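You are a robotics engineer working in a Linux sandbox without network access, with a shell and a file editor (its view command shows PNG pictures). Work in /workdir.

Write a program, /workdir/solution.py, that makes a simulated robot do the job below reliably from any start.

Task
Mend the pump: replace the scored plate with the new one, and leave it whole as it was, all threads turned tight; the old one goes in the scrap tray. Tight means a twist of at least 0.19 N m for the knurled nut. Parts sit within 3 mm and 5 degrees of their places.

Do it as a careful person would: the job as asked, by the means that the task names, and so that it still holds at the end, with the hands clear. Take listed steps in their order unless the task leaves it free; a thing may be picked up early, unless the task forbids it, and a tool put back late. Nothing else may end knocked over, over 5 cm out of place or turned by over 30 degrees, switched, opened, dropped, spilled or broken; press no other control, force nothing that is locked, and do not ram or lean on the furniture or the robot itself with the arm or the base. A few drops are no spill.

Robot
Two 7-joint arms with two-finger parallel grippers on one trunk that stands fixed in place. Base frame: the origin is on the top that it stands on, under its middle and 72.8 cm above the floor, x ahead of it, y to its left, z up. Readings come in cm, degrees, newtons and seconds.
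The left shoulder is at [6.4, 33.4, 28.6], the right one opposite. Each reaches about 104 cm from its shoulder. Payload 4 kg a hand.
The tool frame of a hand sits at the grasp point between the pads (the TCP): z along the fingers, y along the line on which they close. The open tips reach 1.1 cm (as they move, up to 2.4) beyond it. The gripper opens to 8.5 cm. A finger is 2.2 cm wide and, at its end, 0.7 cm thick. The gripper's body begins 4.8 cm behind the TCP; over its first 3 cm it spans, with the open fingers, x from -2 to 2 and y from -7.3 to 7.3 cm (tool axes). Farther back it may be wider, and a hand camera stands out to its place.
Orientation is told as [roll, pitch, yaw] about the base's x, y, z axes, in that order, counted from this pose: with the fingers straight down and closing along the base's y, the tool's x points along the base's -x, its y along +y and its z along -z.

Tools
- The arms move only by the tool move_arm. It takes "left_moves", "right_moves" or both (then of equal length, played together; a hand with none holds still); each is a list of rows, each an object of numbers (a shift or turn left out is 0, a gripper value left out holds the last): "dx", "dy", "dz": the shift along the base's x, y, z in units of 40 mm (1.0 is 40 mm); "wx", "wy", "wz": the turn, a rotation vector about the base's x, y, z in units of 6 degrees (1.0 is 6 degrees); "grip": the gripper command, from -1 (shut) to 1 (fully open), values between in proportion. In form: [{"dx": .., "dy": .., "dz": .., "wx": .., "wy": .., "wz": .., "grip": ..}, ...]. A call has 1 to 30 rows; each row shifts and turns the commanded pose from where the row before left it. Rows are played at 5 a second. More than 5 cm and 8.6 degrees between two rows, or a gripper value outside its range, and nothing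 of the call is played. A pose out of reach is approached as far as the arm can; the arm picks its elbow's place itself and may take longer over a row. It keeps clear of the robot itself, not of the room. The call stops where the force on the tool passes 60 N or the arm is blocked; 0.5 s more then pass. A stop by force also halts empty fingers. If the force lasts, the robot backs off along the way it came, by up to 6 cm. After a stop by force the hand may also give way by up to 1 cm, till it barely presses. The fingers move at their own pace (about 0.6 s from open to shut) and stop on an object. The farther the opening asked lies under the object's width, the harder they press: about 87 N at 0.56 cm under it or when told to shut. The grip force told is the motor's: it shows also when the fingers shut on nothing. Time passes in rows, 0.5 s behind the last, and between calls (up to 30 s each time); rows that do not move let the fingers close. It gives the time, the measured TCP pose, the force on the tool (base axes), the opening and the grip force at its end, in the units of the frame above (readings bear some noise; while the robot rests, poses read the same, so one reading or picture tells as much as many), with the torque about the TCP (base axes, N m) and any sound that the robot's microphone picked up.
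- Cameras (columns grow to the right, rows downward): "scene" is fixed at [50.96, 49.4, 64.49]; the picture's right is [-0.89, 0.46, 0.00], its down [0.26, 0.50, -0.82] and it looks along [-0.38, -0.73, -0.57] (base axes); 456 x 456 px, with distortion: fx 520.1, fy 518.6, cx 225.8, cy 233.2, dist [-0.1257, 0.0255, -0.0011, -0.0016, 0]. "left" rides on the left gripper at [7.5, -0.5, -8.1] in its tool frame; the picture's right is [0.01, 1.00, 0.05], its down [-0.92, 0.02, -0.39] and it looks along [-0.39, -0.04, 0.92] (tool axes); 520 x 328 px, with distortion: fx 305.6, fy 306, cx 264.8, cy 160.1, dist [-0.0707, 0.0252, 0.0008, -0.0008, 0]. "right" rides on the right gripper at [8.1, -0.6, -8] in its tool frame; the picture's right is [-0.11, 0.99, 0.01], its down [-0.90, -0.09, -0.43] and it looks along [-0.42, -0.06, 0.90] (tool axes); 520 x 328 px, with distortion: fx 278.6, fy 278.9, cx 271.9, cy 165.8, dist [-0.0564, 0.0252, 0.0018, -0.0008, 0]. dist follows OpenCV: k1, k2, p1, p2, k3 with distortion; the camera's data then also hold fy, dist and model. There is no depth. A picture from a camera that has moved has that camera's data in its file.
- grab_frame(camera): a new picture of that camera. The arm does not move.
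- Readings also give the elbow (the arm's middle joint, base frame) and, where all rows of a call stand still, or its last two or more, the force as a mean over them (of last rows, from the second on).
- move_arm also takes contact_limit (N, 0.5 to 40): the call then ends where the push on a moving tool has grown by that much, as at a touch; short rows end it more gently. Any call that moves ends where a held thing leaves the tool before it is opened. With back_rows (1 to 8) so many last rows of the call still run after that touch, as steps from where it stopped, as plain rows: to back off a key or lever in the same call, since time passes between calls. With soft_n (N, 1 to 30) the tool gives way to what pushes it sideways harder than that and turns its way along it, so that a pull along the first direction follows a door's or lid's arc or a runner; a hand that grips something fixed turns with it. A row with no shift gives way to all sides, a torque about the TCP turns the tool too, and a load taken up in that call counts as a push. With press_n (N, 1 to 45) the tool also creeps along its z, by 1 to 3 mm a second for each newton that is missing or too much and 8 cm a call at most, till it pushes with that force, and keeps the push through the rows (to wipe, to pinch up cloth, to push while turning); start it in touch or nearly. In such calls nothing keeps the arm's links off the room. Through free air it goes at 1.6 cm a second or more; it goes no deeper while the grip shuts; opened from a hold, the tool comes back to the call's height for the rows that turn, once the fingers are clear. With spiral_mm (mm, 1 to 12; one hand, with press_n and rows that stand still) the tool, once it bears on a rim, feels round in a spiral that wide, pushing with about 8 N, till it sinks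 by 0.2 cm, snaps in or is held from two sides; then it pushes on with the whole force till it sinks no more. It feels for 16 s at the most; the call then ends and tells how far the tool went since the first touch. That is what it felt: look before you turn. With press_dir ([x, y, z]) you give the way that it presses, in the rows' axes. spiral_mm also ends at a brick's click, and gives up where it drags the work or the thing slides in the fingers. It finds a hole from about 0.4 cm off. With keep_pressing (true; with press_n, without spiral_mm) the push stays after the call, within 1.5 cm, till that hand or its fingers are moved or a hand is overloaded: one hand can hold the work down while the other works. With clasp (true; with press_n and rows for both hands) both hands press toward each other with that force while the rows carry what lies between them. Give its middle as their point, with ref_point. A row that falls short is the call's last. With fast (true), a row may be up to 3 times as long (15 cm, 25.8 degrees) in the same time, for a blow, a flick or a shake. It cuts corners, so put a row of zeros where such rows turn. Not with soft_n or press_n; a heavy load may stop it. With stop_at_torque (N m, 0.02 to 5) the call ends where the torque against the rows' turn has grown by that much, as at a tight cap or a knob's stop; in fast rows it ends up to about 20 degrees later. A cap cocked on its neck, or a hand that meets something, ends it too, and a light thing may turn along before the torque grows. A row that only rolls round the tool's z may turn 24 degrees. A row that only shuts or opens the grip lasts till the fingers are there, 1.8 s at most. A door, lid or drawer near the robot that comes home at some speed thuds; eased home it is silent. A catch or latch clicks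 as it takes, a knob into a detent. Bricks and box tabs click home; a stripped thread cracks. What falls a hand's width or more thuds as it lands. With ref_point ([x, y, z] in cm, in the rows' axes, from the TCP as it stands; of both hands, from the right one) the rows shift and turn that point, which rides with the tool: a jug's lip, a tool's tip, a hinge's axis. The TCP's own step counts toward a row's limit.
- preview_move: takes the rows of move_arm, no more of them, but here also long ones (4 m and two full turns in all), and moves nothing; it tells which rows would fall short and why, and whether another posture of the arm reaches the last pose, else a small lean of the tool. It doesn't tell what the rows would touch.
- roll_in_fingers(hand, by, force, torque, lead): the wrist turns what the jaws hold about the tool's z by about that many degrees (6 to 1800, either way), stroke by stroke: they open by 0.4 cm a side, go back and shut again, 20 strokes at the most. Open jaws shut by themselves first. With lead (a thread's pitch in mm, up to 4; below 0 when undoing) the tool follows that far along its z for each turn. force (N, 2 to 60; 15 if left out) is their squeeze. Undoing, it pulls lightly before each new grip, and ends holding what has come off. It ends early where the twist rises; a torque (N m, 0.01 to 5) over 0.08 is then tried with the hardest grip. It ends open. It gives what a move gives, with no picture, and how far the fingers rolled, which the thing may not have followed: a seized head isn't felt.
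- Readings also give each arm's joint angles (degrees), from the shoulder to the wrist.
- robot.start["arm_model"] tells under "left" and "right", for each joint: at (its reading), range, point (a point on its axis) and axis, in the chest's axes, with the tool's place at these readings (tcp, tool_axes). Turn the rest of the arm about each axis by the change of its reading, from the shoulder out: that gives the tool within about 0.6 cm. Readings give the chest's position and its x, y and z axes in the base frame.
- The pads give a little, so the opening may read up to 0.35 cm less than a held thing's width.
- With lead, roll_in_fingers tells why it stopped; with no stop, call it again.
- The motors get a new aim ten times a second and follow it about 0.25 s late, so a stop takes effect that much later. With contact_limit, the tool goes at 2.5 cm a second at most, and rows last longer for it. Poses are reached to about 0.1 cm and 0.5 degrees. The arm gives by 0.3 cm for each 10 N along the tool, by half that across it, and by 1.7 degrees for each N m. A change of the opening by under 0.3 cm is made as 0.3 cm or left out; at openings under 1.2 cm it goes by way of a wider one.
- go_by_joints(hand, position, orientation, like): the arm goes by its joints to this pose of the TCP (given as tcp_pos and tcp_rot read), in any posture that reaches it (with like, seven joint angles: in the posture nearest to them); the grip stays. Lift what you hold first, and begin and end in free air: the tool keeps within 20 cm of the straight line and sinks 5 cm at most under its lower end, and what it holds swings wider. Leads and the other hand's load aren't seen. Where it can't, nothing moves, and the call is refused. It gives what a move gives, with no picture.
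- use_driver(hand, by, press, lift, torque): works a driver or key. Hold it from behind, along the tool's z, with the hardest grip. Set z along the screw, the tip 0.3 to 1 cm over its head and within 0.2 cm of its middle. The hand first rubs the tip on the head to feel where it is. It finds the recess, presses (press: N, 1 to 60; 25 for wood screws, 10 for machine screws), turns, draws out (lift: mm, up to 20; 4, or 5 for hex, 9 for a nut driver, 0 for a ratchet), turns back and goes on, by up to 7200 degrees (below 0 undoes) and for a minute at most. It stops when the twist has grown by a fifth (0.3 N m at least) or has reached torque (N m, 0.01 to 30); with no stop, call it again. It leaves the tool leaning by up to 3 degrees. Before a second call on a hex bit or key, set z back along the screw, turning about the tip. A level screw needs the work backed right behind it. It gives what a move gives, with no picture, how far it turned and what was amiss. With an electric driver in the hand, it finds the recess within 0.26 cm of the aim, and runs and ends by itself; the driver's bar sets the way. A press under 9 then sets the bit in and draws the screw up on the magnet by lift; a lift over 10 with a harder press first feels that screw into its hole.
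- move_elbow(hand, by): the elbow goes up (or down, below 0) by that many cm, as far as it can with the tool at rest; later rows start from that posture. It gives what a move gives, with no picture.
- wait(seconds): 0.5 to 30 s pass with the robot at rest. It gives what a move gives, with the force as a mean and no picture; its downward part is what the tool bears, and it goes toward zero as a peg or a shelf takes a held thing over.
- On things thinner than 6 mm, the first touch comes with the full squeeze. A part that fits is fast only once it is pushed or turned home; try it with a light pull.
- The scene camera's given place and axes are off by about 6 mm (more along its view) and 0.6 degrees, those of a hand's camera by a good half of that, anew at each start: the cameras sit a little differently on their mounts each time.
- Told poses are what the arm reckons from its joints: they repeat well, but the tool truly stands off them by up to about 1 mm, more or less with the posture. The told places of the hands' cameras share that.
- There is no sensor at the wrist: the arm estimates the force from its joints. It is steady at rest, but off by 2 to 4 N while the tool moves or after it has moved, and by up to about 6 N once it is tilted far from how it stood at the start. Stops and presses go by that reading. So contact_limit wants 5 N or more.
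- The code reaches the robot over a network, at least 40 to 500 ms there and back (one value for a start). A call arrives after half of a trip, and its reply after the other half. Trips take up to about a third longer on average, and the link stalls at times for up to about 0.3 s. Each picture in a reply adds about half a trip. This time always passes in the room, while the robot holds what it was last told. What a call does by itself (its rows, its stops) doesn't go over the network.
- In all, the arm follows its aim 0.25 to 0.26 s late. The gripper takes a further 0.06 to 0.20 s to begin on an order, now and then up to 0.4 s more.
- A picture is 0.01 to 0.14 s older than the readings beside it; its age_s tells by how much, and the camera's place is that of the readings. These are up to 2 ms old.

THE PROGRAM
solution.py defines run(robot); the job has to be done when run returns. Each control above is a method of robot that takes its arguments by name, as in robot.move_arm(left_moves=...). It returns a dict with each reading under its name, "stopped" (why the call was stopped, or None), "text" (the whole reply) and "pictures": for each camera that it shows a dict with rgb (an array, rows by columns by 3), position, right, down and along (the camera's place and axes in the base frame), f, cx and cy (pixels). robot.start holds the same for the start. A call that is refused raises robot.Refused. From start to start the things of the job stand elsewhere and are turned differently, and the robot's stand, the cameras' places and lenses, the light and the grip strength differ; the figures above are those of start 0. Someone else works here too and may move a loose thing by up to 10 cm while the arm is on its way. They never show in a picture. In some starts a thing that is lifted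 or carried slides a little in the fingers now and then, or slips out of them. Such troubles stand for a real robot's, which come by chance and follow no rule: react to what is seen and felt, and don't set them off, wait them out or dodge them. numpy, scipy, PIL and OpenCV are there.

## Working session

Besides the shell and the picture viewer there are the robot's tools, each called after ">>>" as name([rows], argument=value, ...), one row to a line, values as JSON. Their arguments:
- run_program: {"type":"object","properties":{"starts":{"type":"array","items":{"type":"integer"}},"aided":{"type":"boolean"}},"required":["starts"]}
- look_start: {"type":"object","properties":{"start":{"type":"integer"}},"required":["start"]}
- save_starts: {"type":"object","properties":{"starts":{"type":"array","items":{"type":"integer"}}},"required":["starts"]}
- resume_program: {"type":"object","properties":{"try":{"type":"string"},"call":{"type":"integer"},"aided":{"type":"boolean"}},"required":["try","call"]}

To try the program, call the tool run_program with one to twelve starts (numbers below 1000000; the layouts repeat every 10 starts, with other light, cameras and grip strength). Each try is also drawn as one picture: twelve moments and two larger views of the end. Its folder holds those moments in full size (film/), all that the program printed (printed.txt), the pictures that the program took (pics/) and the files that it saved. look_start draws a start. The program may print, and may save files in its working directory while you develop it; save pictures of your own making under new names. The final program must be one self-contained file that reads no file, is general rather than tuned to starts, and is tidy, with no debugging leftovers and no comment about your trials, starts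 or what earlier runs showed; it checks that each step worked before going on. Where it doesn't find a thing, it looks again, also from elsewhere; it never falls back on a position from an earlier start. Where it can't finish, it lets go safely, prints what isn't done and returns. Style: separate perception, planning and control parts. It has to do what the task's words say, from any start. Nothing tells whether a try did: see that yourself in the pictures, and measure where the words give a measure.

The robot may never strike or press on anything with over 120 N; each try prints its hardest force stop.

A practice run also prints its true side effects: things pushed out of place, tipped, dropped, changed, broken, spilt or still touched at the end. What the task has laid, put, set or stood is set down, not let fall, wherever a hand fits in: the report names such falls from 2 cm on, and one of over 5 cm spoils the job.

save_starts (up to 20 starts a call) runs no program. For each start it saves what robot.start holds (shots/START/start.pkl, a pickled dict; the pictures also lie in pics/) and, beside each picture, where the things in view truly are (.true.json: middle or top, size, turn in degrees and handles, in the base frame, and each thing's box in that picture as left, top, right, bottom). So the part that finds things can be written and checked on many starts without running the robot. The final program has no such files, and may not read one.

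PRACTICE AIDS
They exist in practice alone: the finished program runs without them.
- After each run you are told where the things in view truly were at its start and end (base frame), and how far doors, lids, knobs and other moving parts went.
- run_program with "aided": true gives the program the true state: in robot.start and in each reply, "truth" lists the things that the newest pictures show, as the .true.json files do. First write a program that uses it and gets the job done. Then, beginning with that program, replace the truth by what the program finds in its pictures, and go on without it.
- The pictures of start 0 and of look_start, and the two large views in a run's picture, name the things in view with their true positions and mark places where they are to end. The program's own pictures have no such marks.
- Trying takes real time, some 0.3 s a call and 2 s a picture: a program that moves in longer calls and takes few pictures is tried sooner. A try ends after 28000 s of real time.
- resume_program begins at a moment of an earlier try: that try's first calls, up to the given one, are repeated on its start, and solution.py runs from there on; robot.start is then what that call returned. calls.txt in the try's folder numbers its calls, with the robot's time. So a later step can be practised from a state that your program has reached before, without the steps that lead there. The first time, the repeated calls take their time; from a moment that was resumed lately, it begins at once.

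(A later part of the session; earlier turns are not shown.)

View /workdir/dev/a.png

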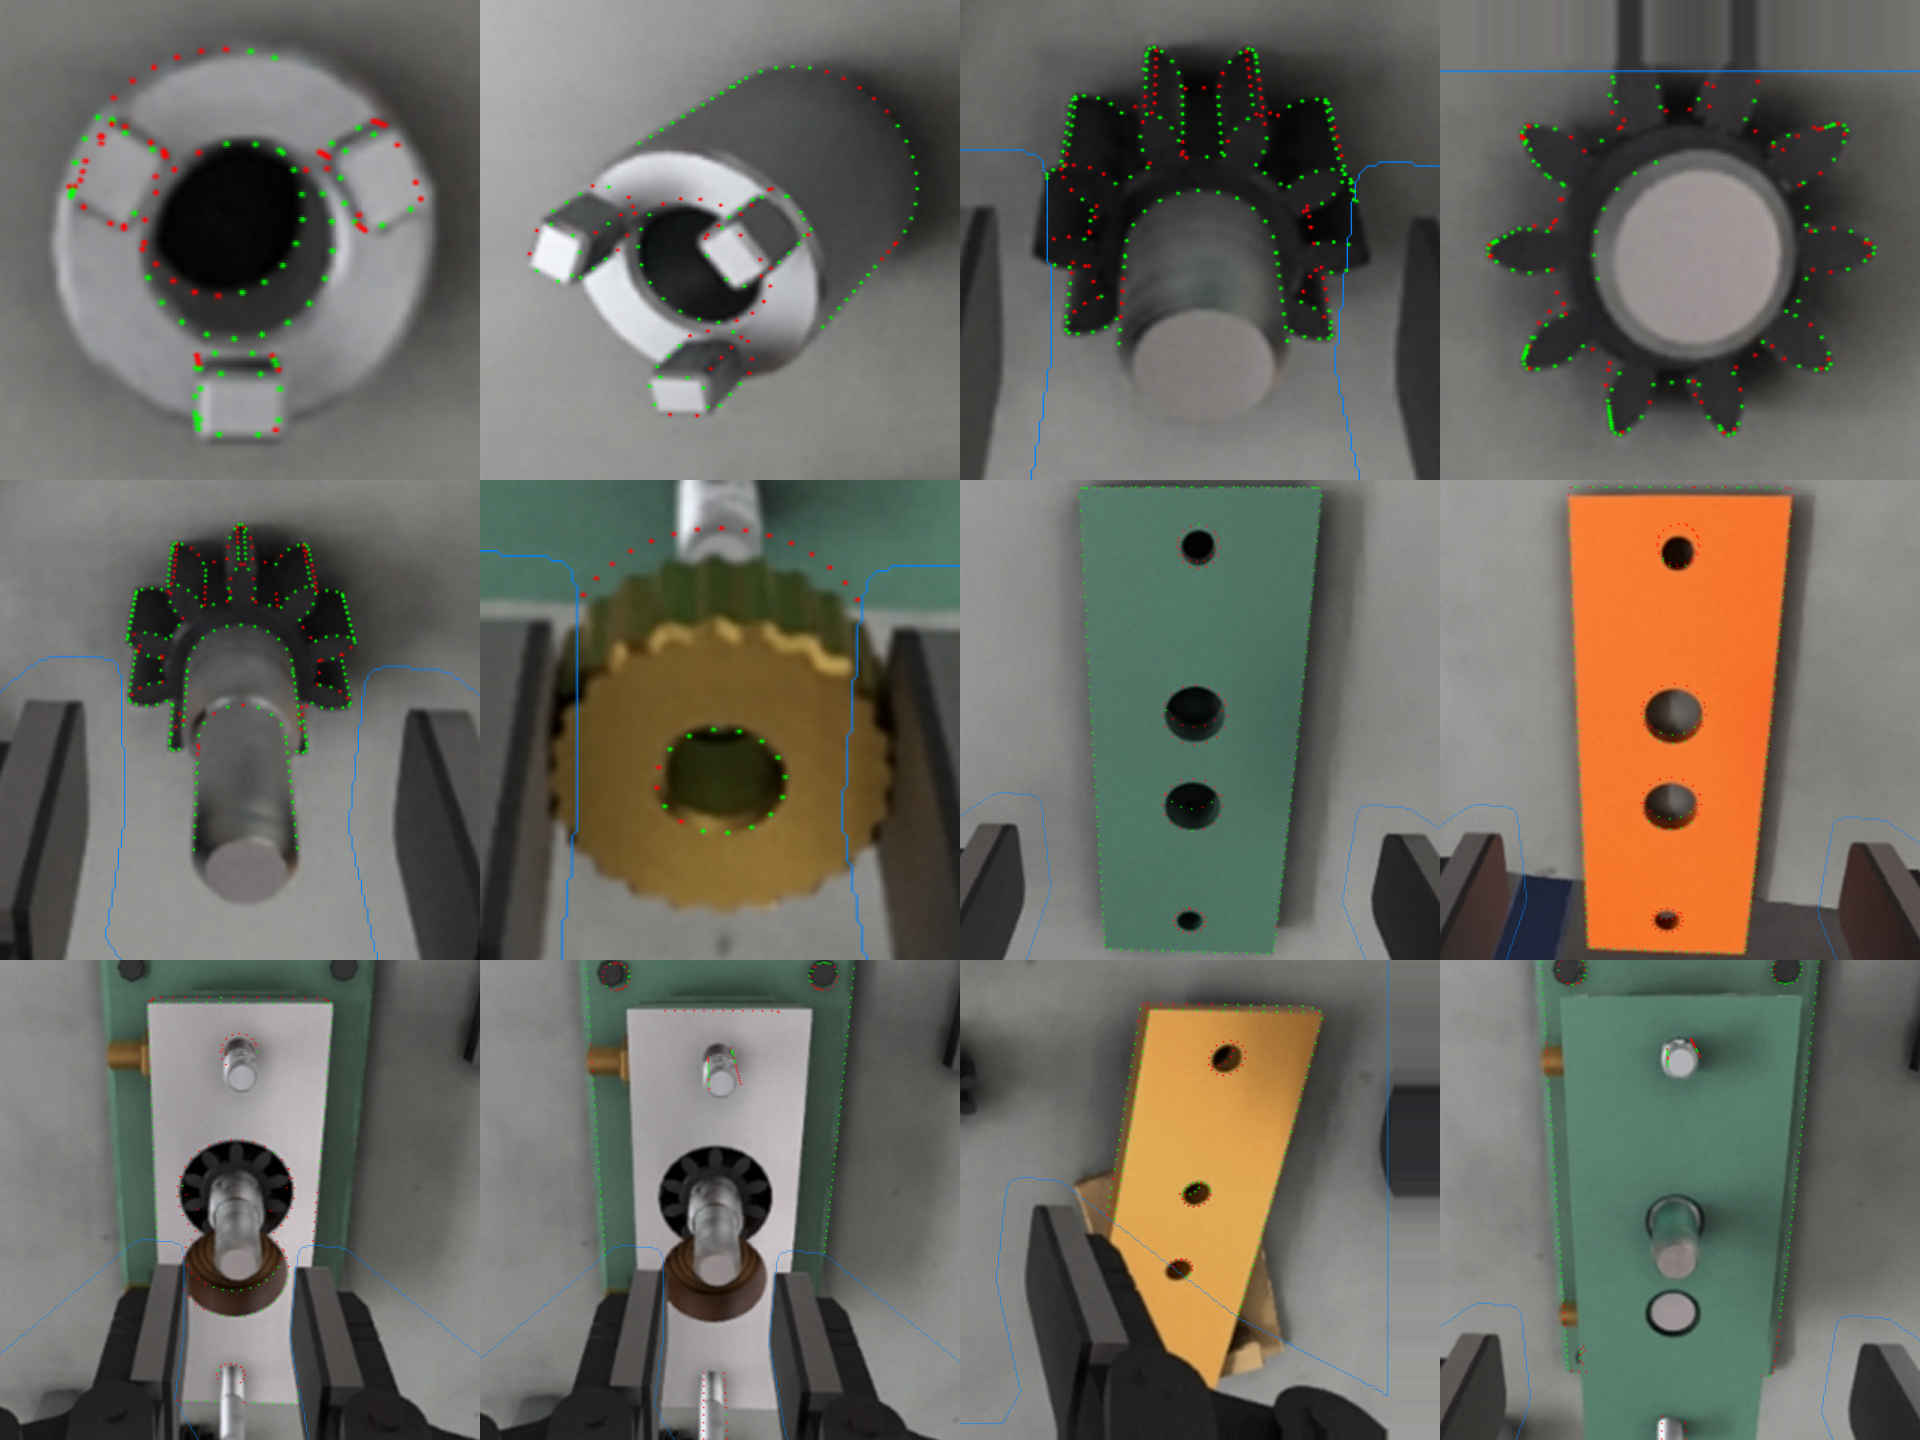

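```bash
cd /workdir && ls -la . src dev runs && cat src/p0_base.py src/p1_shapes.py
```

```text
.:
total 40
drwxr-xr-x  8 agent agent 4096 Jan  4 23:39 .
drwxr-xr-x 22 root  root  4096 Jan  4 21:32 ..
drwxr-xr-x  3 agent agent 4096 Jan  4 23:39 dev
drwxr-xr-x  2 agent agent 4096 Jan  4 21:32 pics
drwxr-xr-x 45 agent agent 4096 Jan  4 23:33 runs
drwxr-xr-x 21 agent agent 4096 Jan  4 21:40 shots
-rw-r--r--  1 agent agent 1399 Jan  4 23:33 solution.py
drwxr-xr-x  2 agent agent 4096 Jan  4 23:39 src
drwxr-xr-x  3 agent agent 4096 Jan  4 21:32 start0

dev:
total 10900
drwxr-xr-x 3 agent agent    4096 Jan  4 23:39 .
drwxr-xr-x 8 agent agent    4096 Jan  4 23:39 ..
drwxr-xr-x 2 agent agent    4096 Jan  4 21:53 __pycache__
-rw-r--r-- 1 agent agent 2671218 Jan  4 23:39 a.png
-rw-r--r-- 1 agent agent 2860065 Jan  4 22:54 b.png
-rw-r--r-- 1 agent agent     278 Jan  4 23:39 build.py
-rw-r--r-- 1 agent agent    1765 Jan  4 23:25 colstat.py
-rw-r--r-- 1 agent agent    1774 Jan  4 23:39 dims.py
-rw-r--r-- 1 agent agent    1930 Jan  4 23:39 dv.py
-rw-r--r-- 1 agent agent 2865194 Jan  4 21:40 m1.png
-rw-r--r-- 1 agent agent 2690188 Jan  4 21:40 m2.png
-rw-r--r-- 1 agent agent   19587 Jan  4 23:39 main.py
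-rwxr-xr-x 1 agent agent     681 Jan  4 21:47 mont.py
-rw-r--r-- 1 agent agent    1267 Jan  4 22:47 ortho0.py
-rw-r--r-- 1 agent agent    1303 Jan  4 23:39 t1.py
-rw-r--r-- 1 agent agent    3163 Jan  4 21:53 xl.py

runs:
total 180
drwxr-xr-x 45 agent agent 4096 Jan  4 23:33 .
drwxr-xr-x  8 agent agent 4096 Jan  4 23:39 ..
drwxr-xr-x  3 agent agent 4096 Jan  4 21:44 002_start15
drwxr-xr-x  4 agent agent 4096 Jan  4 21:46 003_start0
drwxr-xr-x  4 agent agent 4096 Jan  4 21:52 004_start0
drwxr-xr-x  4 agent agent 4096 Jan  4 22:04 005_start0
drwxr-xr-x  4 agent agent 4096 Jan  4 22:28 006_start0
drwxr-xr-x  4 agent agent 4096 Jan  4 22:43 007_start0
drwxr-xr-x  4 agent agent 4096 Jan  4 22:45 008_start1
drwxr-xr-x  4 agent agent 4096 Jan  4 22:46 008_start10
drwxr-xr-x  4 agent agent 4096 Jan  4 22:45 008_start13
drwxr-xr-x  4 agent agent 4096 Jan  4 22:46 008_start15
drwxr-xr-x  4 agent agent 4096 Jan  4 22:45 008_start2
drwxr-xr-x  4 agent agent 4096 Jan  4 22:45 008_start4
drwxr-xr-x  4 agent agent 4096 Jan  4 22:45 008_start6
drwxr-xr-x  4 agent agent 4096 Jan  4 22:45 008_start7
drwxr-xr-x  4 agent agent 4096 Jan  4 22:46 008_start8
drwxr-xr-x  4 agent agent 4096 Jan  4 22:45 008_start9
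drwxr-xr-x  4 agent agent 4096 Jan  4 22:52 009_start100
drwxr-xr-x  4 agent agent 4096 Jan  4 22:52 009_start110
drwxr-xr-x  4 agent agent 4096 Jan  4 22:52 009_start120
drwxr-xr-x  4 agent agent 4096 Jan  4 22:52 009_start130
drwxr-xr-x  4 agent agent 4096 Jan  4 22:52 009_start20
drwxr-xr-x  4 agent agent 4096 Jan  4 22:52 009_start30
drwxr-xr-x  4 agent agent 4096 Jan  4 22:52 009_start40
drwxr-xr-x  4 agent agent 4096 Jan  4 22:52 009_start50
drwxr-xr-x  4 agent agent 4096 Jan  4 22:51 009_start60
drwxr-xr-x  4 agent agent 4096 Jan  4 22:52 009_start70
drwxr-xr-x  4 agent agent 4096 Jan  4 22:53 009_start80
drwxr-xr-x  4 agent agent 4096 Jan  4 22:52 009_start90
drwxr-xr-x  4 agent agent 4096 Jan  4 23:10 010_start0
drwxr-xr-x  4 agent agent 4096 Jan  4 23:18 010_start20
drwxr-xr-x  4 agent agent 4096 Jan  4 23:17 010_start30
drwxr-xr-x  4 agent agent 4096 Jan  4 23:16 010_start40
drwxr-xr-x  4 agent agent 4096 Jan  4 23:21 011_start0
drwxr-xr-x  4 agent agent 4096 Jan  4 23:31 012_start0
drwxr-xr-x  4 agent agent 4096 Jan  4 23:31 012_start20
drwxr-xr-x  4 agent agent 4096 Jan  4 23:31 012_start30
drwxr-xr-x  4 agent agent 4096 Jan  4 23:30 012_start40
drwxr-xr-x  4 agent agent 4096 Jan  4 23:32 012_start60
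drwxr-xr-x  4 agent agent 4096 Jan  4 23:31 012_start90
drwxr-xr-x  4 agent agent 4096 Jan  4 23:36 013_start0
drwxr-xr-x  4 agent agent 4096 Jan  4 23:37 013_start20
drwxr-xr-x  4 agent agent 4096 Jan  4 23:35 013_start40
drwxr-xr-x  4 agent agent 4096 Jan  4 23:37 013_start60

src:
total 32
drwxr-xr-x 2 agent agent 4096 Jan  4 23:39 .
drwxr-xr-x 8 agent agent 4096 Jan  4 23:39 ..
-rw-r--r-- 1 agent agent 3532 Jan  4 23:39 p0_base.py
-rw-r--r-- 1 agent agent 7090 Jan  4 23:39 p1_shapes.py
-rw-r--r-- 1 agent agent 8967 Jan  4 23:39 p2_see.py
"""Mend the gear pump: strip it, scrap the scored plate, and rebuild it round the new one.

The file has five parts: the shapes of the things, perception, planning, control, and the job.
Lengths are in cm and angles in degrees. A pose is a 4 x 4 matrix, in the base frame unless said
otherwise. A grasp is the tool's pose in the frame of the thing that it holds.
"""
import itertools
from dataclasses import dataclass, field, replace
from functools import cached_property

import cv2
import numpy as np
from scipy import ndimage
from scipy.spatial.transform import Rotation


# ======================================================================================
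# Geometry
# ======================================================================================

FINGERS_DOWN = np.diag([1.0, -1.0, -1.0, 1.0])  # the tool upright, its camera toward +x


def shift(x=0.0, y=0.0, z=0.0):
    """A translation; arrays give a stack of them."""
    offset = np.stack(np.broadcast_arrays(x, y, z), -1)
    pose = np.tile(np.eye(4), offset.shape[:-1] + (1, 1))
    pose[..., :3, 3] = offset
    return pose


def turn(x=0.0, y=0.0, z=0.0):
    """The rotation with this rotation vector; arrays give a stack of them."""
    vector = np.stack(np.broadcast_arrays(x, y, z), -1)
    pose = np.tile(np.eye(4), vector.shape[:-1] + (1, 1))
    matrices = Rotation.from_rotvec(vector.reshape(-1, 3), degrees=True).as_matrix()
    pose[..., :3, :3] = matrices.reshape(vector.shape[:-1] + (3, 3))
    return pose


def frame(axes, origin):
    pose = shift(*origin)
    pose[:3, :3] = axes
    return pose


def inverse(pose):
    return np.linalg.inv(pose)


def apply(pose, points):
    """The points as the pose, or each of a stack of poses, places them."""
    return points @ np.swapaxes(pose[..., :3, :3], -1, -2) + pose[..., None, :3, 3]


def nudged(pose, change):
    """The pose shifted and turned by six values in its own axes."""
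    return pose @ shift(*change[:3]) @ turn(*change[3:6])


def rotation_between(start, end):
    return Rotation.from_matrix(end[:3, :3] @ start[:3, :3].T).as_rotvec(degrees=True)


def difference(start, end):
    """How far two poses lie apart, and by what angle."""
    return length(end[:3, 3] - start[:3, 3]), length(rotation_between(start, end))


def length(vectors):
    return np.linalg.norm(vectors, axis=-1)


def unit(vectors):
    return vectors / np.maximum(length(vectors), 1e-9)[..., None]


def direction(angles):
    return np.stack([np.cos(np.radians(angles)), np.sin(np.radians(angles))], -1)


def bearing(vectors):
    return np.degrees(np.arctan2(vectors[..., 1], vectors[..., 0]))


def wrapped(angles):
    return (angles + 180) % 360 - 180


def heading(pose):
    """The turn about the vertical that is left when the pose is set upright."""
    return np.degrees(np.arctan2(pose[..., 1, 0] - pose[..., 0, 1], pose[..., 0, 0] + pose[..., 1, 1]))


def tilt(pose):
    return np.degrees(np.arccos(np.clip(pose[..., 2, 2], -1, 1)))


def at_height(points, z):
    return np.concatenate([points, np.broadcast_to(z, points.shape[:-1])[..., None]], -1)


def lattice(xs, ys):
    return np.stack(np.meshgrid(xs, ys, indexing="ij"), -1)


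def disc_of_points(radius, step):
    """Lattice points within the radius, the nearest to the middle first."""
    ticks = np.arange(-(radius // step), radius // step + 1) * step
    points = lattice(ticks, ticks).reshape(-1, 2)
    points = points[length(points) <= radius + 1e-6]
    return points[np.argsort(length(points), kind="stable")]


# ======================================================================================
# Shapes
# ======================================================================================

@dataclass
class Prism:
    """An upright prism over a convex outline. Without a colour it is a hole."""
    outline: np.ndarray
    low: float
    high: float
    colour: str = None
    radius: float = 0.0  # of a cylinder
    bevel: float = 0.0  # of a cylinder's upper rim

    @cached_property
    def middle(self):
        return self.outline.mean(0)

    @cached_property
    def sides(self):
        return np.roll(self.outline, -1, 0) - self.outline

    @cached_property
    def corners(self):
        return np.vstack([at_height(self.outline, z) for z in (self.low, self.high)])

    def moved(self, x=0.0, z=0.0, scale=1.0):
        return Prism((self.outline + [x, 0]) * scale, (self.low + z) * scale, (self.high + z) * scale,
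                     self.colour, self.radius * scale, self.bevel * scale)

    def contains(self, points, margin):
        offset = points[:, :2] - self.middle
        extent = length(self.outline - self.middle).max() + margin
        inside = ((points[:, 2] > self.low - margin) & (points[:, 2] < self.high + margin)
                  & (offset[:, 0] ** 2 + offset[:, 1] ** 2 < extent ** 2))
        if not self.radius:
            outward = unit(self.sides[:, ::-1] * [1, -1])
            limits = (outward * self.outline).sum(1) + margin
            inside[inside] = (points[inside, :2] @ outward.T < limits).all(1)
        return inside

    def edges(self, spacing):
        """Points on its edges, and the way that the edge runs at each."""
        if self.radius:
            angles = np.linspace(0, 360, max(16, int(2 * np.pi * self.radius / spacing)), endpoint=False)
            rims = [self.middle + direction(angles) * r for r in (self.radius, self.radius - self.bevel)]
            along = direction(angles + 90)
            upright = np.zeros((0, 3))
        else:
            counts = np.maximum(length(self.sides) / spacing, 2).astype(int)
            rims = [np.vstack([corner + np.outer((np.arange(n) + 0.5) / n, side)
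                               for corner, side, n in zip(self.outline, self.sides, counts)])] * 2
            along = np.repeat(unit(self.sides), counts, 0)
            sharp = (unit(self.sides) * np.roll(unit(self.sides), 1, 0)).sum(1) < 0.7
            upright = self.uprights(self.outline[sharp], spacing)
        points = np.vstack([at_height(rims[0], self.low), at_height(rims[1], self.high), upright])
        return points, np.vstack([at_height(along, 0.0)] * 2 + [np.tile([0.0, 0, 1], (len(upright), 1))])

    def uprights(self, feet, spacing):
        count = int((self.high - self.bevel - self.low) / spacing)
        levels = self.low + (np.arange(count) + 0.5) * spacing
        return at_height(np.repeat(feet, count, 0), np.tile(levels, len(feet)))

    def limbs(self, eye, spacing):
        """Points on the two lines that bound a cylinder as seen from the eye."""
        toward = eye[:2] - self.middle
        if not self.radius or not self.colour or length(toward) < 3 * self.radius:
            return np.zeros((0, 3))
        half = np.degrees(np.arccos(self.radius / length(toward)))
        feet = self.middle + direction(bearing(toward) + np.array([-half, half])) * self.radius
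        return self.uprights(feet, spacing)


def cylinder(diameter, low, high, colour=None, x=0.0, y=0.0, bevel=0.0):
    return Prism(direction(np.arange(0, 360, 30)) * diameter / 2 + [x, y], low, high, colour, diameter / 2, bevel)


def block(long, wide, low, high, colour):
    return Prism(np.array([[1, 1], [-1, 1], [-1, -1], [1, -1]]) * [long / 2, wide / 2], low, high, colour)


def spokes(count, flank, low, high, colour):
    """Teeth or jaws round the z axis. The flank lists (radius, half width), from the root outward."""
    flank = np.array(flank)
    outline = at_height(np.vstack([flank * [1, -1], flank[::-1]]), 0.0)
    return [Prism(apply(turn(z=360 * k / count), outline)[:, :2], low, high, colour) for k in range(count)]


class Shape:
    """A rigid thing made of prisms, with its origin under its middle."""
    SKIN = 0.02
    SIGHT_STEPS = np.r_[0.06, 0.12, 0.2, np.arange(0.3, 2, 0.2), np.arange(2, 14, 0.45)]

    def __init__(self, prisms):
        self.prisms = prisms
        self.solids = [prism for prism in prisms if prism.colour]
        self.corners = np.vstack([prism.corners for prism in self.solids])
        self.radius = length(self.corners[:, :2]).max()
        self.height = self.corners[:, 2].max()
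        self.spacing = 0.35 if self.radius > 4 else 0.2

    def contains(self, points, skin=SKIN):
        flat = points.reshape(-1, 3)
        near = (flat[:, 2] < self.height) & (flat[:, 2] > 0) & (length(flat[:, :2]) < self.radius)
        close = flat[near]
        inside = np.any([prism.contains(close, -skin) for prism in self.solids], 0)
        for prism in self.prisms:
            if not prism.colour:
                inside[inside] = ~prism.contains(close[inside], skin)
        near[near] = inside
        return near.reshape(points.shape[:-1])

    def hides(self, points, eye):
        rays = points[:, None] + unit(eye - points)[:, None] * self.SIGHT_STEPS[:, None]
        return self.contains(rays).any(1)

    @cached_property
    def edges(self):
        """The prisms' edges, but for those that lie flush in a face or inside the shape."""
        points, along = map(np.vstack, zip(*[prism.edges(self.spacing) for prism in self.prisms]))
        across = np.cross(along, [0, 0, 1])
        filled = sum(self.contains(points + 0.03 * (side * across + [0, 0, up]), 0).astype(int)
                     for side in (-1, 1) for up in (-1, 1))
        crease = (filled % 2 == 1) | (along[:, 2] > 0.5)
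        return points[crease], along[crease]

    def edges_from(self, eye):
        limbs = np.vstack([prism.limbs(eye, self.spacing) for prism in self.prisms])
        points = np.vstack([self.edges[0], limbs])
        along = np.vstack([self.edges[1], np.tile([0.0, 0, 1], (len(limbs), 1))])
        shown = ~self.hides(points, eye)
        return points[shown], along[shown]

    @cached_property
    def patches(self):
        """Points well inside the upper faces, and the colour at each."""
        points, colours = [], []
        for prism in self.solids:
            spots = at_height(disc_of_points(self.radius, self.radius / 7), prism.high - 0.05)
            ring = at_height(direction(np.arange(0, 360, 90)) * self.spacing, 0.0)
            spots = spots[prism.contains(spots, 0) & self.contains(spots[:, None] + ring).all(1)]
            points.append(spots + [0, 0, 0.05])
            colours += [prism.colour] * len(spots)
        return np.vstack(points), np.array(colours)

    @cached_property
    def hull(self):
        """A sparse set of points all round the shape, for clearance checks."""
        points = np.vstack([self.corners, self.edges[0]])
        return points[np.unique(np.round(points / 1.5), axis=0, return_index=True)[1]]
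```

```bash
cd /workdir && cat src/p2_see.py dev/dims.py dev/dv.py dev/t1.py dev/build.py
```

```text
# ======================================================================================
# Perception
# ======================================================================================

# Ranges of hue, saturation and brightness, with the bench's grey as white.
COLOURS = {
    "green": ((120, 190), (0.17, 1.0), (0.2, 9)),
    "red": ((-35, 15), (0.45, 1.0), (0.2, 9)),
    "orange": ((10, 34), (0.5, 1.0), (0.7, 9)),
    "brass": ((20, 62), (0.25, 1.0), (0.5, 9)),
    "brown": ((8, 45), (0.25, 1.0), (0.1, 1.5)),
    "black": ((-60, 300), (0.0, 1.0), (0.0, 0.6)),
    "grey": ((-60, 300), (0.0, 0.22), (0.45, 9)),
}
SLANTS = 8  # classes of edge direction


def fingertip(opening):
    """How far the fingertips reach beyond the TCP at this opening."""
    return 1.1 + 0.922 * (np.sqrt(5.71 ** 2 - (opening / 2 - 0.49) ** 2) - 4.3)


def finger_corners(opening):
    """The corners of one finger and its links in the tool's frame; the other is its mirror image."""
    inner, tip = opening / 2, fingertip(opening)
    side = [(1.1, inner, tip), (1.1, inner + 0.7, tip), (1.1, inner + 1.2, tip - 2.0), (1.1, inner, tip - 3.8),
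            (1.4, inner + 2.2, tip - 3.8), (1.6, inner + 3.1, tip - 5.0), (2.0, 7.0, -6.5), (2.0, 0.0, -4.8)]
    return np.vstack([side, np.array(side) * [-1, 1, 1]])


def white_of(pictures):
    """The colour that grey takes in a camera; bench, floor and walls are mostly grey."""
    pixels = np.vstack([picture["rgb"][::4, ::4].reshape(-1, 3) for picture in pictures]) + 1.0
    pixels = pixels[(pixels.min(1) > 50) & (pixels.max(1) < 250)]
    return np.median(pixels / pixels.mean(1, keepdims=True), 0) * np.median(pixels.mean(1))


class View:
    """One picture with its camera. A hand's view also knows what its fingers cover."""

    def __init__(self, picture, white, correction=np.eye(4), tool=None, opening=0.0):
        self.picture, self.white = picture, white
        axes = np.column_stack([picture[key] for key in ("right", "down", "along")])
        self.pose = frame(axes, picture["position"]) @ correction
        self.clear = np.zeros(picture["rgb"].shape[:2], np.uint8)
        self.clear[3:-3, 3:-3] = 1
        if tool is not None:
            self.cover_fingers(tool, opening)

    def cover_fingers(self, tool, opening):
        corners = finger_corners(opening)
        behind = fingertip(opening) - corners[:, 2]
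        for side, piece in itertools.product((1, -1), (behind < 3.9, behind > 3.7)):
            seen = apply(inverse(self.pose) @ tool, corners[piece] * [1, side, 1])
            pixels = seen[:, :2] / seen[:, 2:] * self.picture["f"] + [self.picture["cx"], self.picture["cy"]]
            outline = cv2.convexHull(pixels.astype(np.int32))
            cv2.fillConvexPoly(self.clear, outline, 0)
            cv2.polylines(self.clear, [outline], True, 0, 9)

    @property
    def eye(self):
        return self.pose[:3, 3]

    @cached_property
    def image(self):
        return ((self.picture["rgb"] + 1.0) / self.white).astype(np.float32)

    @cached_property
    def gradients(self):
        """The three channels' gradients along the columns, and along the rows."""
        tones = cv2.GaussianBlur(np.log(self.image + 0.25), (0, 0), 0.7)
        return [cv2.Sobel(tones, -1, dx, 1 - dx) / 8 for dx in (1, 0)]

    @cached_property
    def grain(self):
        """The gradient below which nothing counts as an edge."""
        return max(0.012, 3.0 * np.median(length(self.gradients[0][::3, ::3])))

    @cached_property
    def colours(self):
        hue, saturation, value = cv2.split(cv2.cvtColor(cv2.blur(self.image, (3, 3)), cv2.COLOR_RGB2HSV))
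        channels = (hue + 60) % 360 - 60, saturation, value
        return {name: np.all([(low <= c) & (c <= high) for c, (low, high) in zip(channels, ranges)], 0)
                for name, ranges in COLOURS.items()}

    def project(self, points, pose=None):
        pose = self.pose if pose is None else pose
        seen = (points - pose[:3, 3]) @ pose[:3, :3]
        depth = np.maximum(seen[..., 2], 1e-3)
        x, y = np.clip(seen[..., 0] / depth, -2, 2), np.clip(seen[..., 1] / depth, -2, 2)
        k1, k2, p1, p2, k3 = self.picture.get("dist", np.zeros(5))
        r2 = np.minimum(x * x + y * y, 2.5)
        radial = 1 + r2 * (k1 + r2 * (k2 + r2 * k3))
        x, y = (x * radial + 2 * p1 * x * y + p2 * (r2 + 2 * x * x),
                y * radial + 2 * p2 * x * y + p1 * (r2 + 2 * y * y))
        return np.stack([x * self.picture["f"] + self.picture["cx"],
                         y * self.picture.get("fy", self.picture["f"]) + self.picture["cy"]], -1)

    def cells(self, points):
        """The rows and columns where points show; outside the picture, its border, which isn't clear."""
        pixels = np.clip(self.project(points) + 0.5, 0, np.array(self.clear.shape[::-1]) - 1).astype(int)
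        return pixels[..., 1], pixels[..., 0]

    def sees(self, points, things=()):
        """Which points are in the picture, and behind neither the fingers nor one of the things."""
        shown = self.clear[self.cells(points)] > 0
        for thing in things:
            local = apply(inverse(thing.pose), np.vstack([self.eye, points[shown]]))
            shown[shown] = ~thing.shape.hides(local[1:], local[0])
        return shown

    def edges_of(self, shape, pose, around=()):
        """The shape's edges that show here, as pairs of close points in the shape's frame."""
        points, along = shape.edges_from(apply(inverse(pose), self.eye[None])[0])
        shown = self.sees(apply(pose, points), around)
        return np.stack([points, points + 0.02 * along], 1)[shown]

    def edge_offsets(self, pixels, normals, reach):
        """How far along each normal the likeliest edge of the picture lies; NaN where there is none."""
        if not len(pixels):
            return np.zeros(0)
        steps = np.arange(-reach - 0.5, reach + 0.6, 0.5)
        at = (pixels[:, None] + normals[:, None] * steps[:, None]).astype(np.float32)
        gx, gy = (cv2.remap(gradient, at, None, cv2.INTER_CUBIC) for gradient in self.gradients)
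        nx, ny = normals.T[:, :, None, None]
        across, along = length(gx * nx + gy * ny), length(gy * nx - gx * ny)
        before, here, after = across[:, :-2], across[:, 1:-1], across[:, 2:]
        peak = (here >= before) & (here > after) & (here > self.grain) & (here > 1.7 * along[:, 1:-1])
        merit = peak * np.sqrt(np.minimum(here, 8 * self.grain)) * np.exp(-(steps[1:-1] / reach) ** 2)
        best = np.arange(len(pixels)), merit.argmax(1)
        bend = np.maximum(2 * here[best] - before[best] - after[best], 1e-9)
        return np.where(peak[best], steps[1:-1][best[1]] + 0.25 * (after[best] - before[best]) / bend, np.nan)


def normals_of(pixel_pairs):
    return unit(pixel_pairs[:, 1] - pixel_pairs[:, 0])[:, ::-1] * [1, -1]


def align(views, predict, spread, reaches):
    """Find the values that lay predicted edges on the pictures' edges.

    predict(values) gives the edges in each view as pairs of pixels. The spread tells how far
    each value may plausibly be from zero. Also gives how far each edge then lies off.
    """
    spread = np.array(spread, float)
    basis = np.diag(spread)[spread > 0]
    state = np.zeros(len(basis))
    for reach in reaches:
        pairs = predict(state @ basis)
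        offsets = np.concatenate([view.edge_offsets(p[:, 0], normals_of(p), reach) for view, p in zip(views, pairs)])
        pairs = np.vstack(pairs)
        moves = [np.vstack(predict(state @ basis + 0.01 * axis))[:, 0] - pairs[:, 0] for axis in basis]
        jacobian = 100 * np.einsum("knd,nd->nk", moves, normals_of(pairs))
        found, offsets = np.isfinite(offsets), np.nan_to_num(offsets)
        step = np.zeros(len(basis))
        for width in (1.0, 0.6, 0.4, 0.4):
            weighted = jacobian.T * found / (1 + ((offsets - jacobian @ step) / (width * reach)) ** 2) ** 2
            stiffness = 0.5 * reach ** 2
            step = np.linalg.solve(weighted @ jacobian + stiffness * np.eye(len(basis)),
                                   weighted @ offsets - stiffness * state)
        state = state + step
    return state @ basis, np.where(found, np.abs(offsets - jacobian @ step), np.inf)


def support_of(misses):
    """The share of edges that the pictures bear out; it stays low where only few are in sight."""
    return np.exp(-(misses / 1.2) ** 2).sum() / (len(misses) + 8)


def fit(shape, pose, views, spread, around=(), reaches=(5, 3, 2, 1.5)):
    """Refine the pose of a shape in the views. Gives the pose and its support."""
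    for stage in (reaches[:-2], reaches[-2:]):
        edges = [view.edges_of(shape, pose, around) for view in views]

        def predict(change):
            return [view.project(apply(nudged(pose, change), e)) for view, e in zip(views, edges)]

        change, misses = align(views, predict, spread, stage)
        pose = nudged(pose, change)
    return pose, support_of(misses)


import numpy as np
D=dict(L=14.0,STUD=5.69,GEAR=1.38,sd=0.76,sh=1.0,st=8.6,sb=0.06,
 bl=18.0,bw=9.4,bh=0.55,bx=7.9,by=3.6,bd=0.9,bt=1.0,ml=13.4,mw=4.2,mt=3.35,pd=0.6,pt=5.0,ph=0.85,
 ww=4.64,wt=0.67,cw=4.91,ct=1.52,cav=3.55,ew=5.18,et=0.57,eh=1.72,eh2=1.72,vw=5.49,vt=1.14,
 gh=1.42,gr=1.12,gm=1.38,go=1.66,gw0=0.15,gw1=0.19,gw2=0.05,hub=1.49,ht=3.14,hb=0.1,sf=1.1,sft=5.52,sfb=0.1,
 nd=2.56,nh=1.52,nb=0.03,ni=0.95,kd=2.44,kh=2.3,ki=1.3,kt=3.14,j0=0.75,j1=1.15,jw=0.26,kb=0.05,ngap=0.07)
def shapes(M,d,scale=1.0):
    g=type('g',(),d); cyl,block,spokes=M.cylinder,M.block,M.spokes
    def plate(w,t,c,h1,h2=None): return [block(g.L,w,0,t,c)]+[cyl(dia,0,t,x=x) for x,dia in((-g.STUD,g.sh),(g.STUD,g.sh),(-g.GEAR,h1),(g.GEAR,h2 or h1))]
    gear=[cyl(2*g.gr,0,g.gh,'black'),cyl(g.hub,g.gh,g.ht,'grey',bevel=g.hb)]+spokes(10,[(g.gr-.05,g.gw0),(g.gm,g.gw1),(g.go,g.gw2)],0,g.gh,'black')
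    P={'pump base':[block(g.bl,g.bw,0,g.bh,'green'),block(g.ml,g.mw,g.bh,g.mt,'green')]+[cyl(g.bd,g.bh,g.bt,'black',a*g.bx,b*g.by) for a in(-1,1) for b in(-1,1)]+[cyl(g.sd,g.mt,g.st,'grey',a*g.STUD,bevel=g.sb) for a in(-1,1)]+[cyl(g.pd,g.mt,g.pt,'grey',a*g.GEAR,bevel=g.sb) for a in(-1,1)],
    'new plate':plate(g.ww,g.wt,'brass',g.ph),'scored plate':plate(g.ww,g.wt,'brown',g.ph),'gear case':plate(g.cw,g.ct,'grey',g.cav),'seal plate':plate(g.ew,g.et,'orange',g.eh,g.eh2),'pump cover':plate(g.vw,g.vt,'green',g.eh,g.eh2),
    'idler gear':gear,'drive gear':gear+[cyl(g.sf,g.ht,g.sft,'grey',bevel=g.sfb)],
    'knurled nut':[cyl(g.nd,0,g.nh,'brass',bevel=g.nb),cyl(g.ni,0,g.nh)],
    'shaft coupling':[cyl(g.kd,0,g.kh,'grey',bevel=g.kb),cyl(g.ki,0,g.kh)]+spokes(3,[(g.j0,g.jw),(g.j1,g.jw)],g.kh,g.kt,'grey')}
    return {k:M.Shape([p.moved(scale=scale) for p in v]) for k,v in P.items()}
import sys; sys.path.insert(0,'/workdir/dev')
import build, main as M, numpy as np, cv2, json, glob, time, os
from main import *
from types import SimpleNamespace as NS
np.set_printoptions(precision=3,suppress=True,linewidth=170)
def pic(f):
    c=json.load(open(f[:-4]+'.json')); c['rgb']=cv2.imread(f)[...,::-1].copy(); return c
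def truth(f):
    try: return json.load(open(f[:-4]+'.true.json')) or []
    except FileNotFoundError: return []
def tpose(t,h=None):
    return shift(*t['centre'][:2],t['centre'][2]-(h or t['size'][2])/2)@turn(z=t['yaw'])
def draw(view,items,around=(),sc=2,label=''):
    im=cv2.resize(view.picture['rgb'][...,::-1],None,fx=sc,fy=sc,interpolation=cv2.INTER_CUBIC).copy()
    cs,_=cv2.findContours(view.clear,cv2.RETR_LIST,cv2.CHAIN_APPROX_SIMPLE); cv2.drawContours(im,[(c*sc).astype(np.int32) for c in cs],-1,(255,128,0),1)
    for shape,pose in items:
        e=view.edges_of(shape,pose,[t for t in around if t.shape is not shape])
        if not len(e): continue
        p=view.project(apply(pose,e)); o=view.edge_offsets(p[:,0],normals_of(p),1.5)
        for (u,v),d in zip(p[:,0],o): cv2.circle(im,(int((u+.5)*sc*16-8),int((v+.5)*sc*16-8)),12,(0,255,0) if abs(d)<0.8 else (0,0,255),-1,cv2.LINE_AA,4)
    cv2.putText(im,label,(3,16),0,0.6,(0,255,255),1); return im
def crop(im,view,shape,pose,sc=2,size=480):
    p=view.project(apply(pose,shape.corners))*sc; c=(p.min(0)+p.max(0))/2; r=int(min(400,(p.max(0)-p.min(0)).max()/2*1.2+5))
    return cv2.resize(cv2.getRectSubPix(im,(2*r,2*r),tuple(map(float,np.clip(c,0,np.array(im.shape[1::-1])-1)))),(size,size),interpolation=cv2.INTER_AREA)
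def mont(ims,cols,out='/workdir/dev/a.png'):
    H=max(i.shape[0] for i in ims); W=max(i.shape[1] for i in ims); rows=-(-len(ims)//cols); A=np.zeros((rows*H,cols*W,3),np.uint8)
    for k,im in enumerate(ims):
        r,c=divmod(k,cols); A[r*H:r*H+im.shape[0],c*W:c*W+im.shape[1]]=im
    cv2.imwrite(out,A)
from dv import *
import dims,pickle,xl
S=dims.shapes(M,dims.D,1.05)
fs=sorted(glob.glob('runs/006_start0/pics/*.png'))
W=white_of([pic(f) for f in fs])
st=pickle.load(open('shots/0/start.pkl','rb')); X=inverse(View(st['pictures']['left'],W).pose)@frame(xl.Rof(st['left_tcp_rot']),st['left_tcp_pos'])
ims=[]
for n,name,w in ((164,'shaft coupling',4),(302,'shaft coupling',3.5),(302,'idler gear',3.5),(327,'idler gear',3.5),(327,'drive gear',3.5),(155,'knurled nut',2.75),(254,'pump cover',7),(278,'seal plate',7),(311,'gear case',3),(311,'pump base',3),(329,'new plate',3.5),(237,'pump base',7)):
    f=f'runs/006_start0/pics/{n}_left.png'; p=pic(f); v=View(p,W); v=View(p,W,tool=v.pose@X,opening=w)
    T=[NS(name=t['name'],shape=S[t['name']],pose=tpose(t)) for t in truth(f) if t['name'] in S]
    t=[t for t in T if t.name==name][0]; A=[a for a in T if a is not t]; t0=time.time()
    best=max((fit(t.shape,shift(*d)@t.pose,[v],[.3,.3,.3,0,0,3],[NS(shape=a.shape,pose=shift(*d)@a.pose) for a in A]) for d in disc_of_points(.6,.3)),key=lambda r:r[1])
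    d=best[0][:3,3]-t.pose[:3,3]; print(n,name,d,heading(best[0])-heading(t.pose),best[1],(time.time()-t0)/13)
    ims.append(crop(draw(v,[(t.shape,best[0])],[NS(shape=a.shape,pose=shift(*d)@a.pose) for a in A],sc=3),v,t.shape,best[0],3))
mont(ims,4)
import glob,os,sys,importlib
def build():
    s=''.join(open(f).read() for f in sorted(glob.glob('/workdir/src/p*.py'))).rstrip()+'\n'
    if not os.path.exists('/workdir/dev/main.py') or open('/workdir/dev/main.py').read()!=s: open('/workdir/dev/main.py','w').write(s)
build()
```

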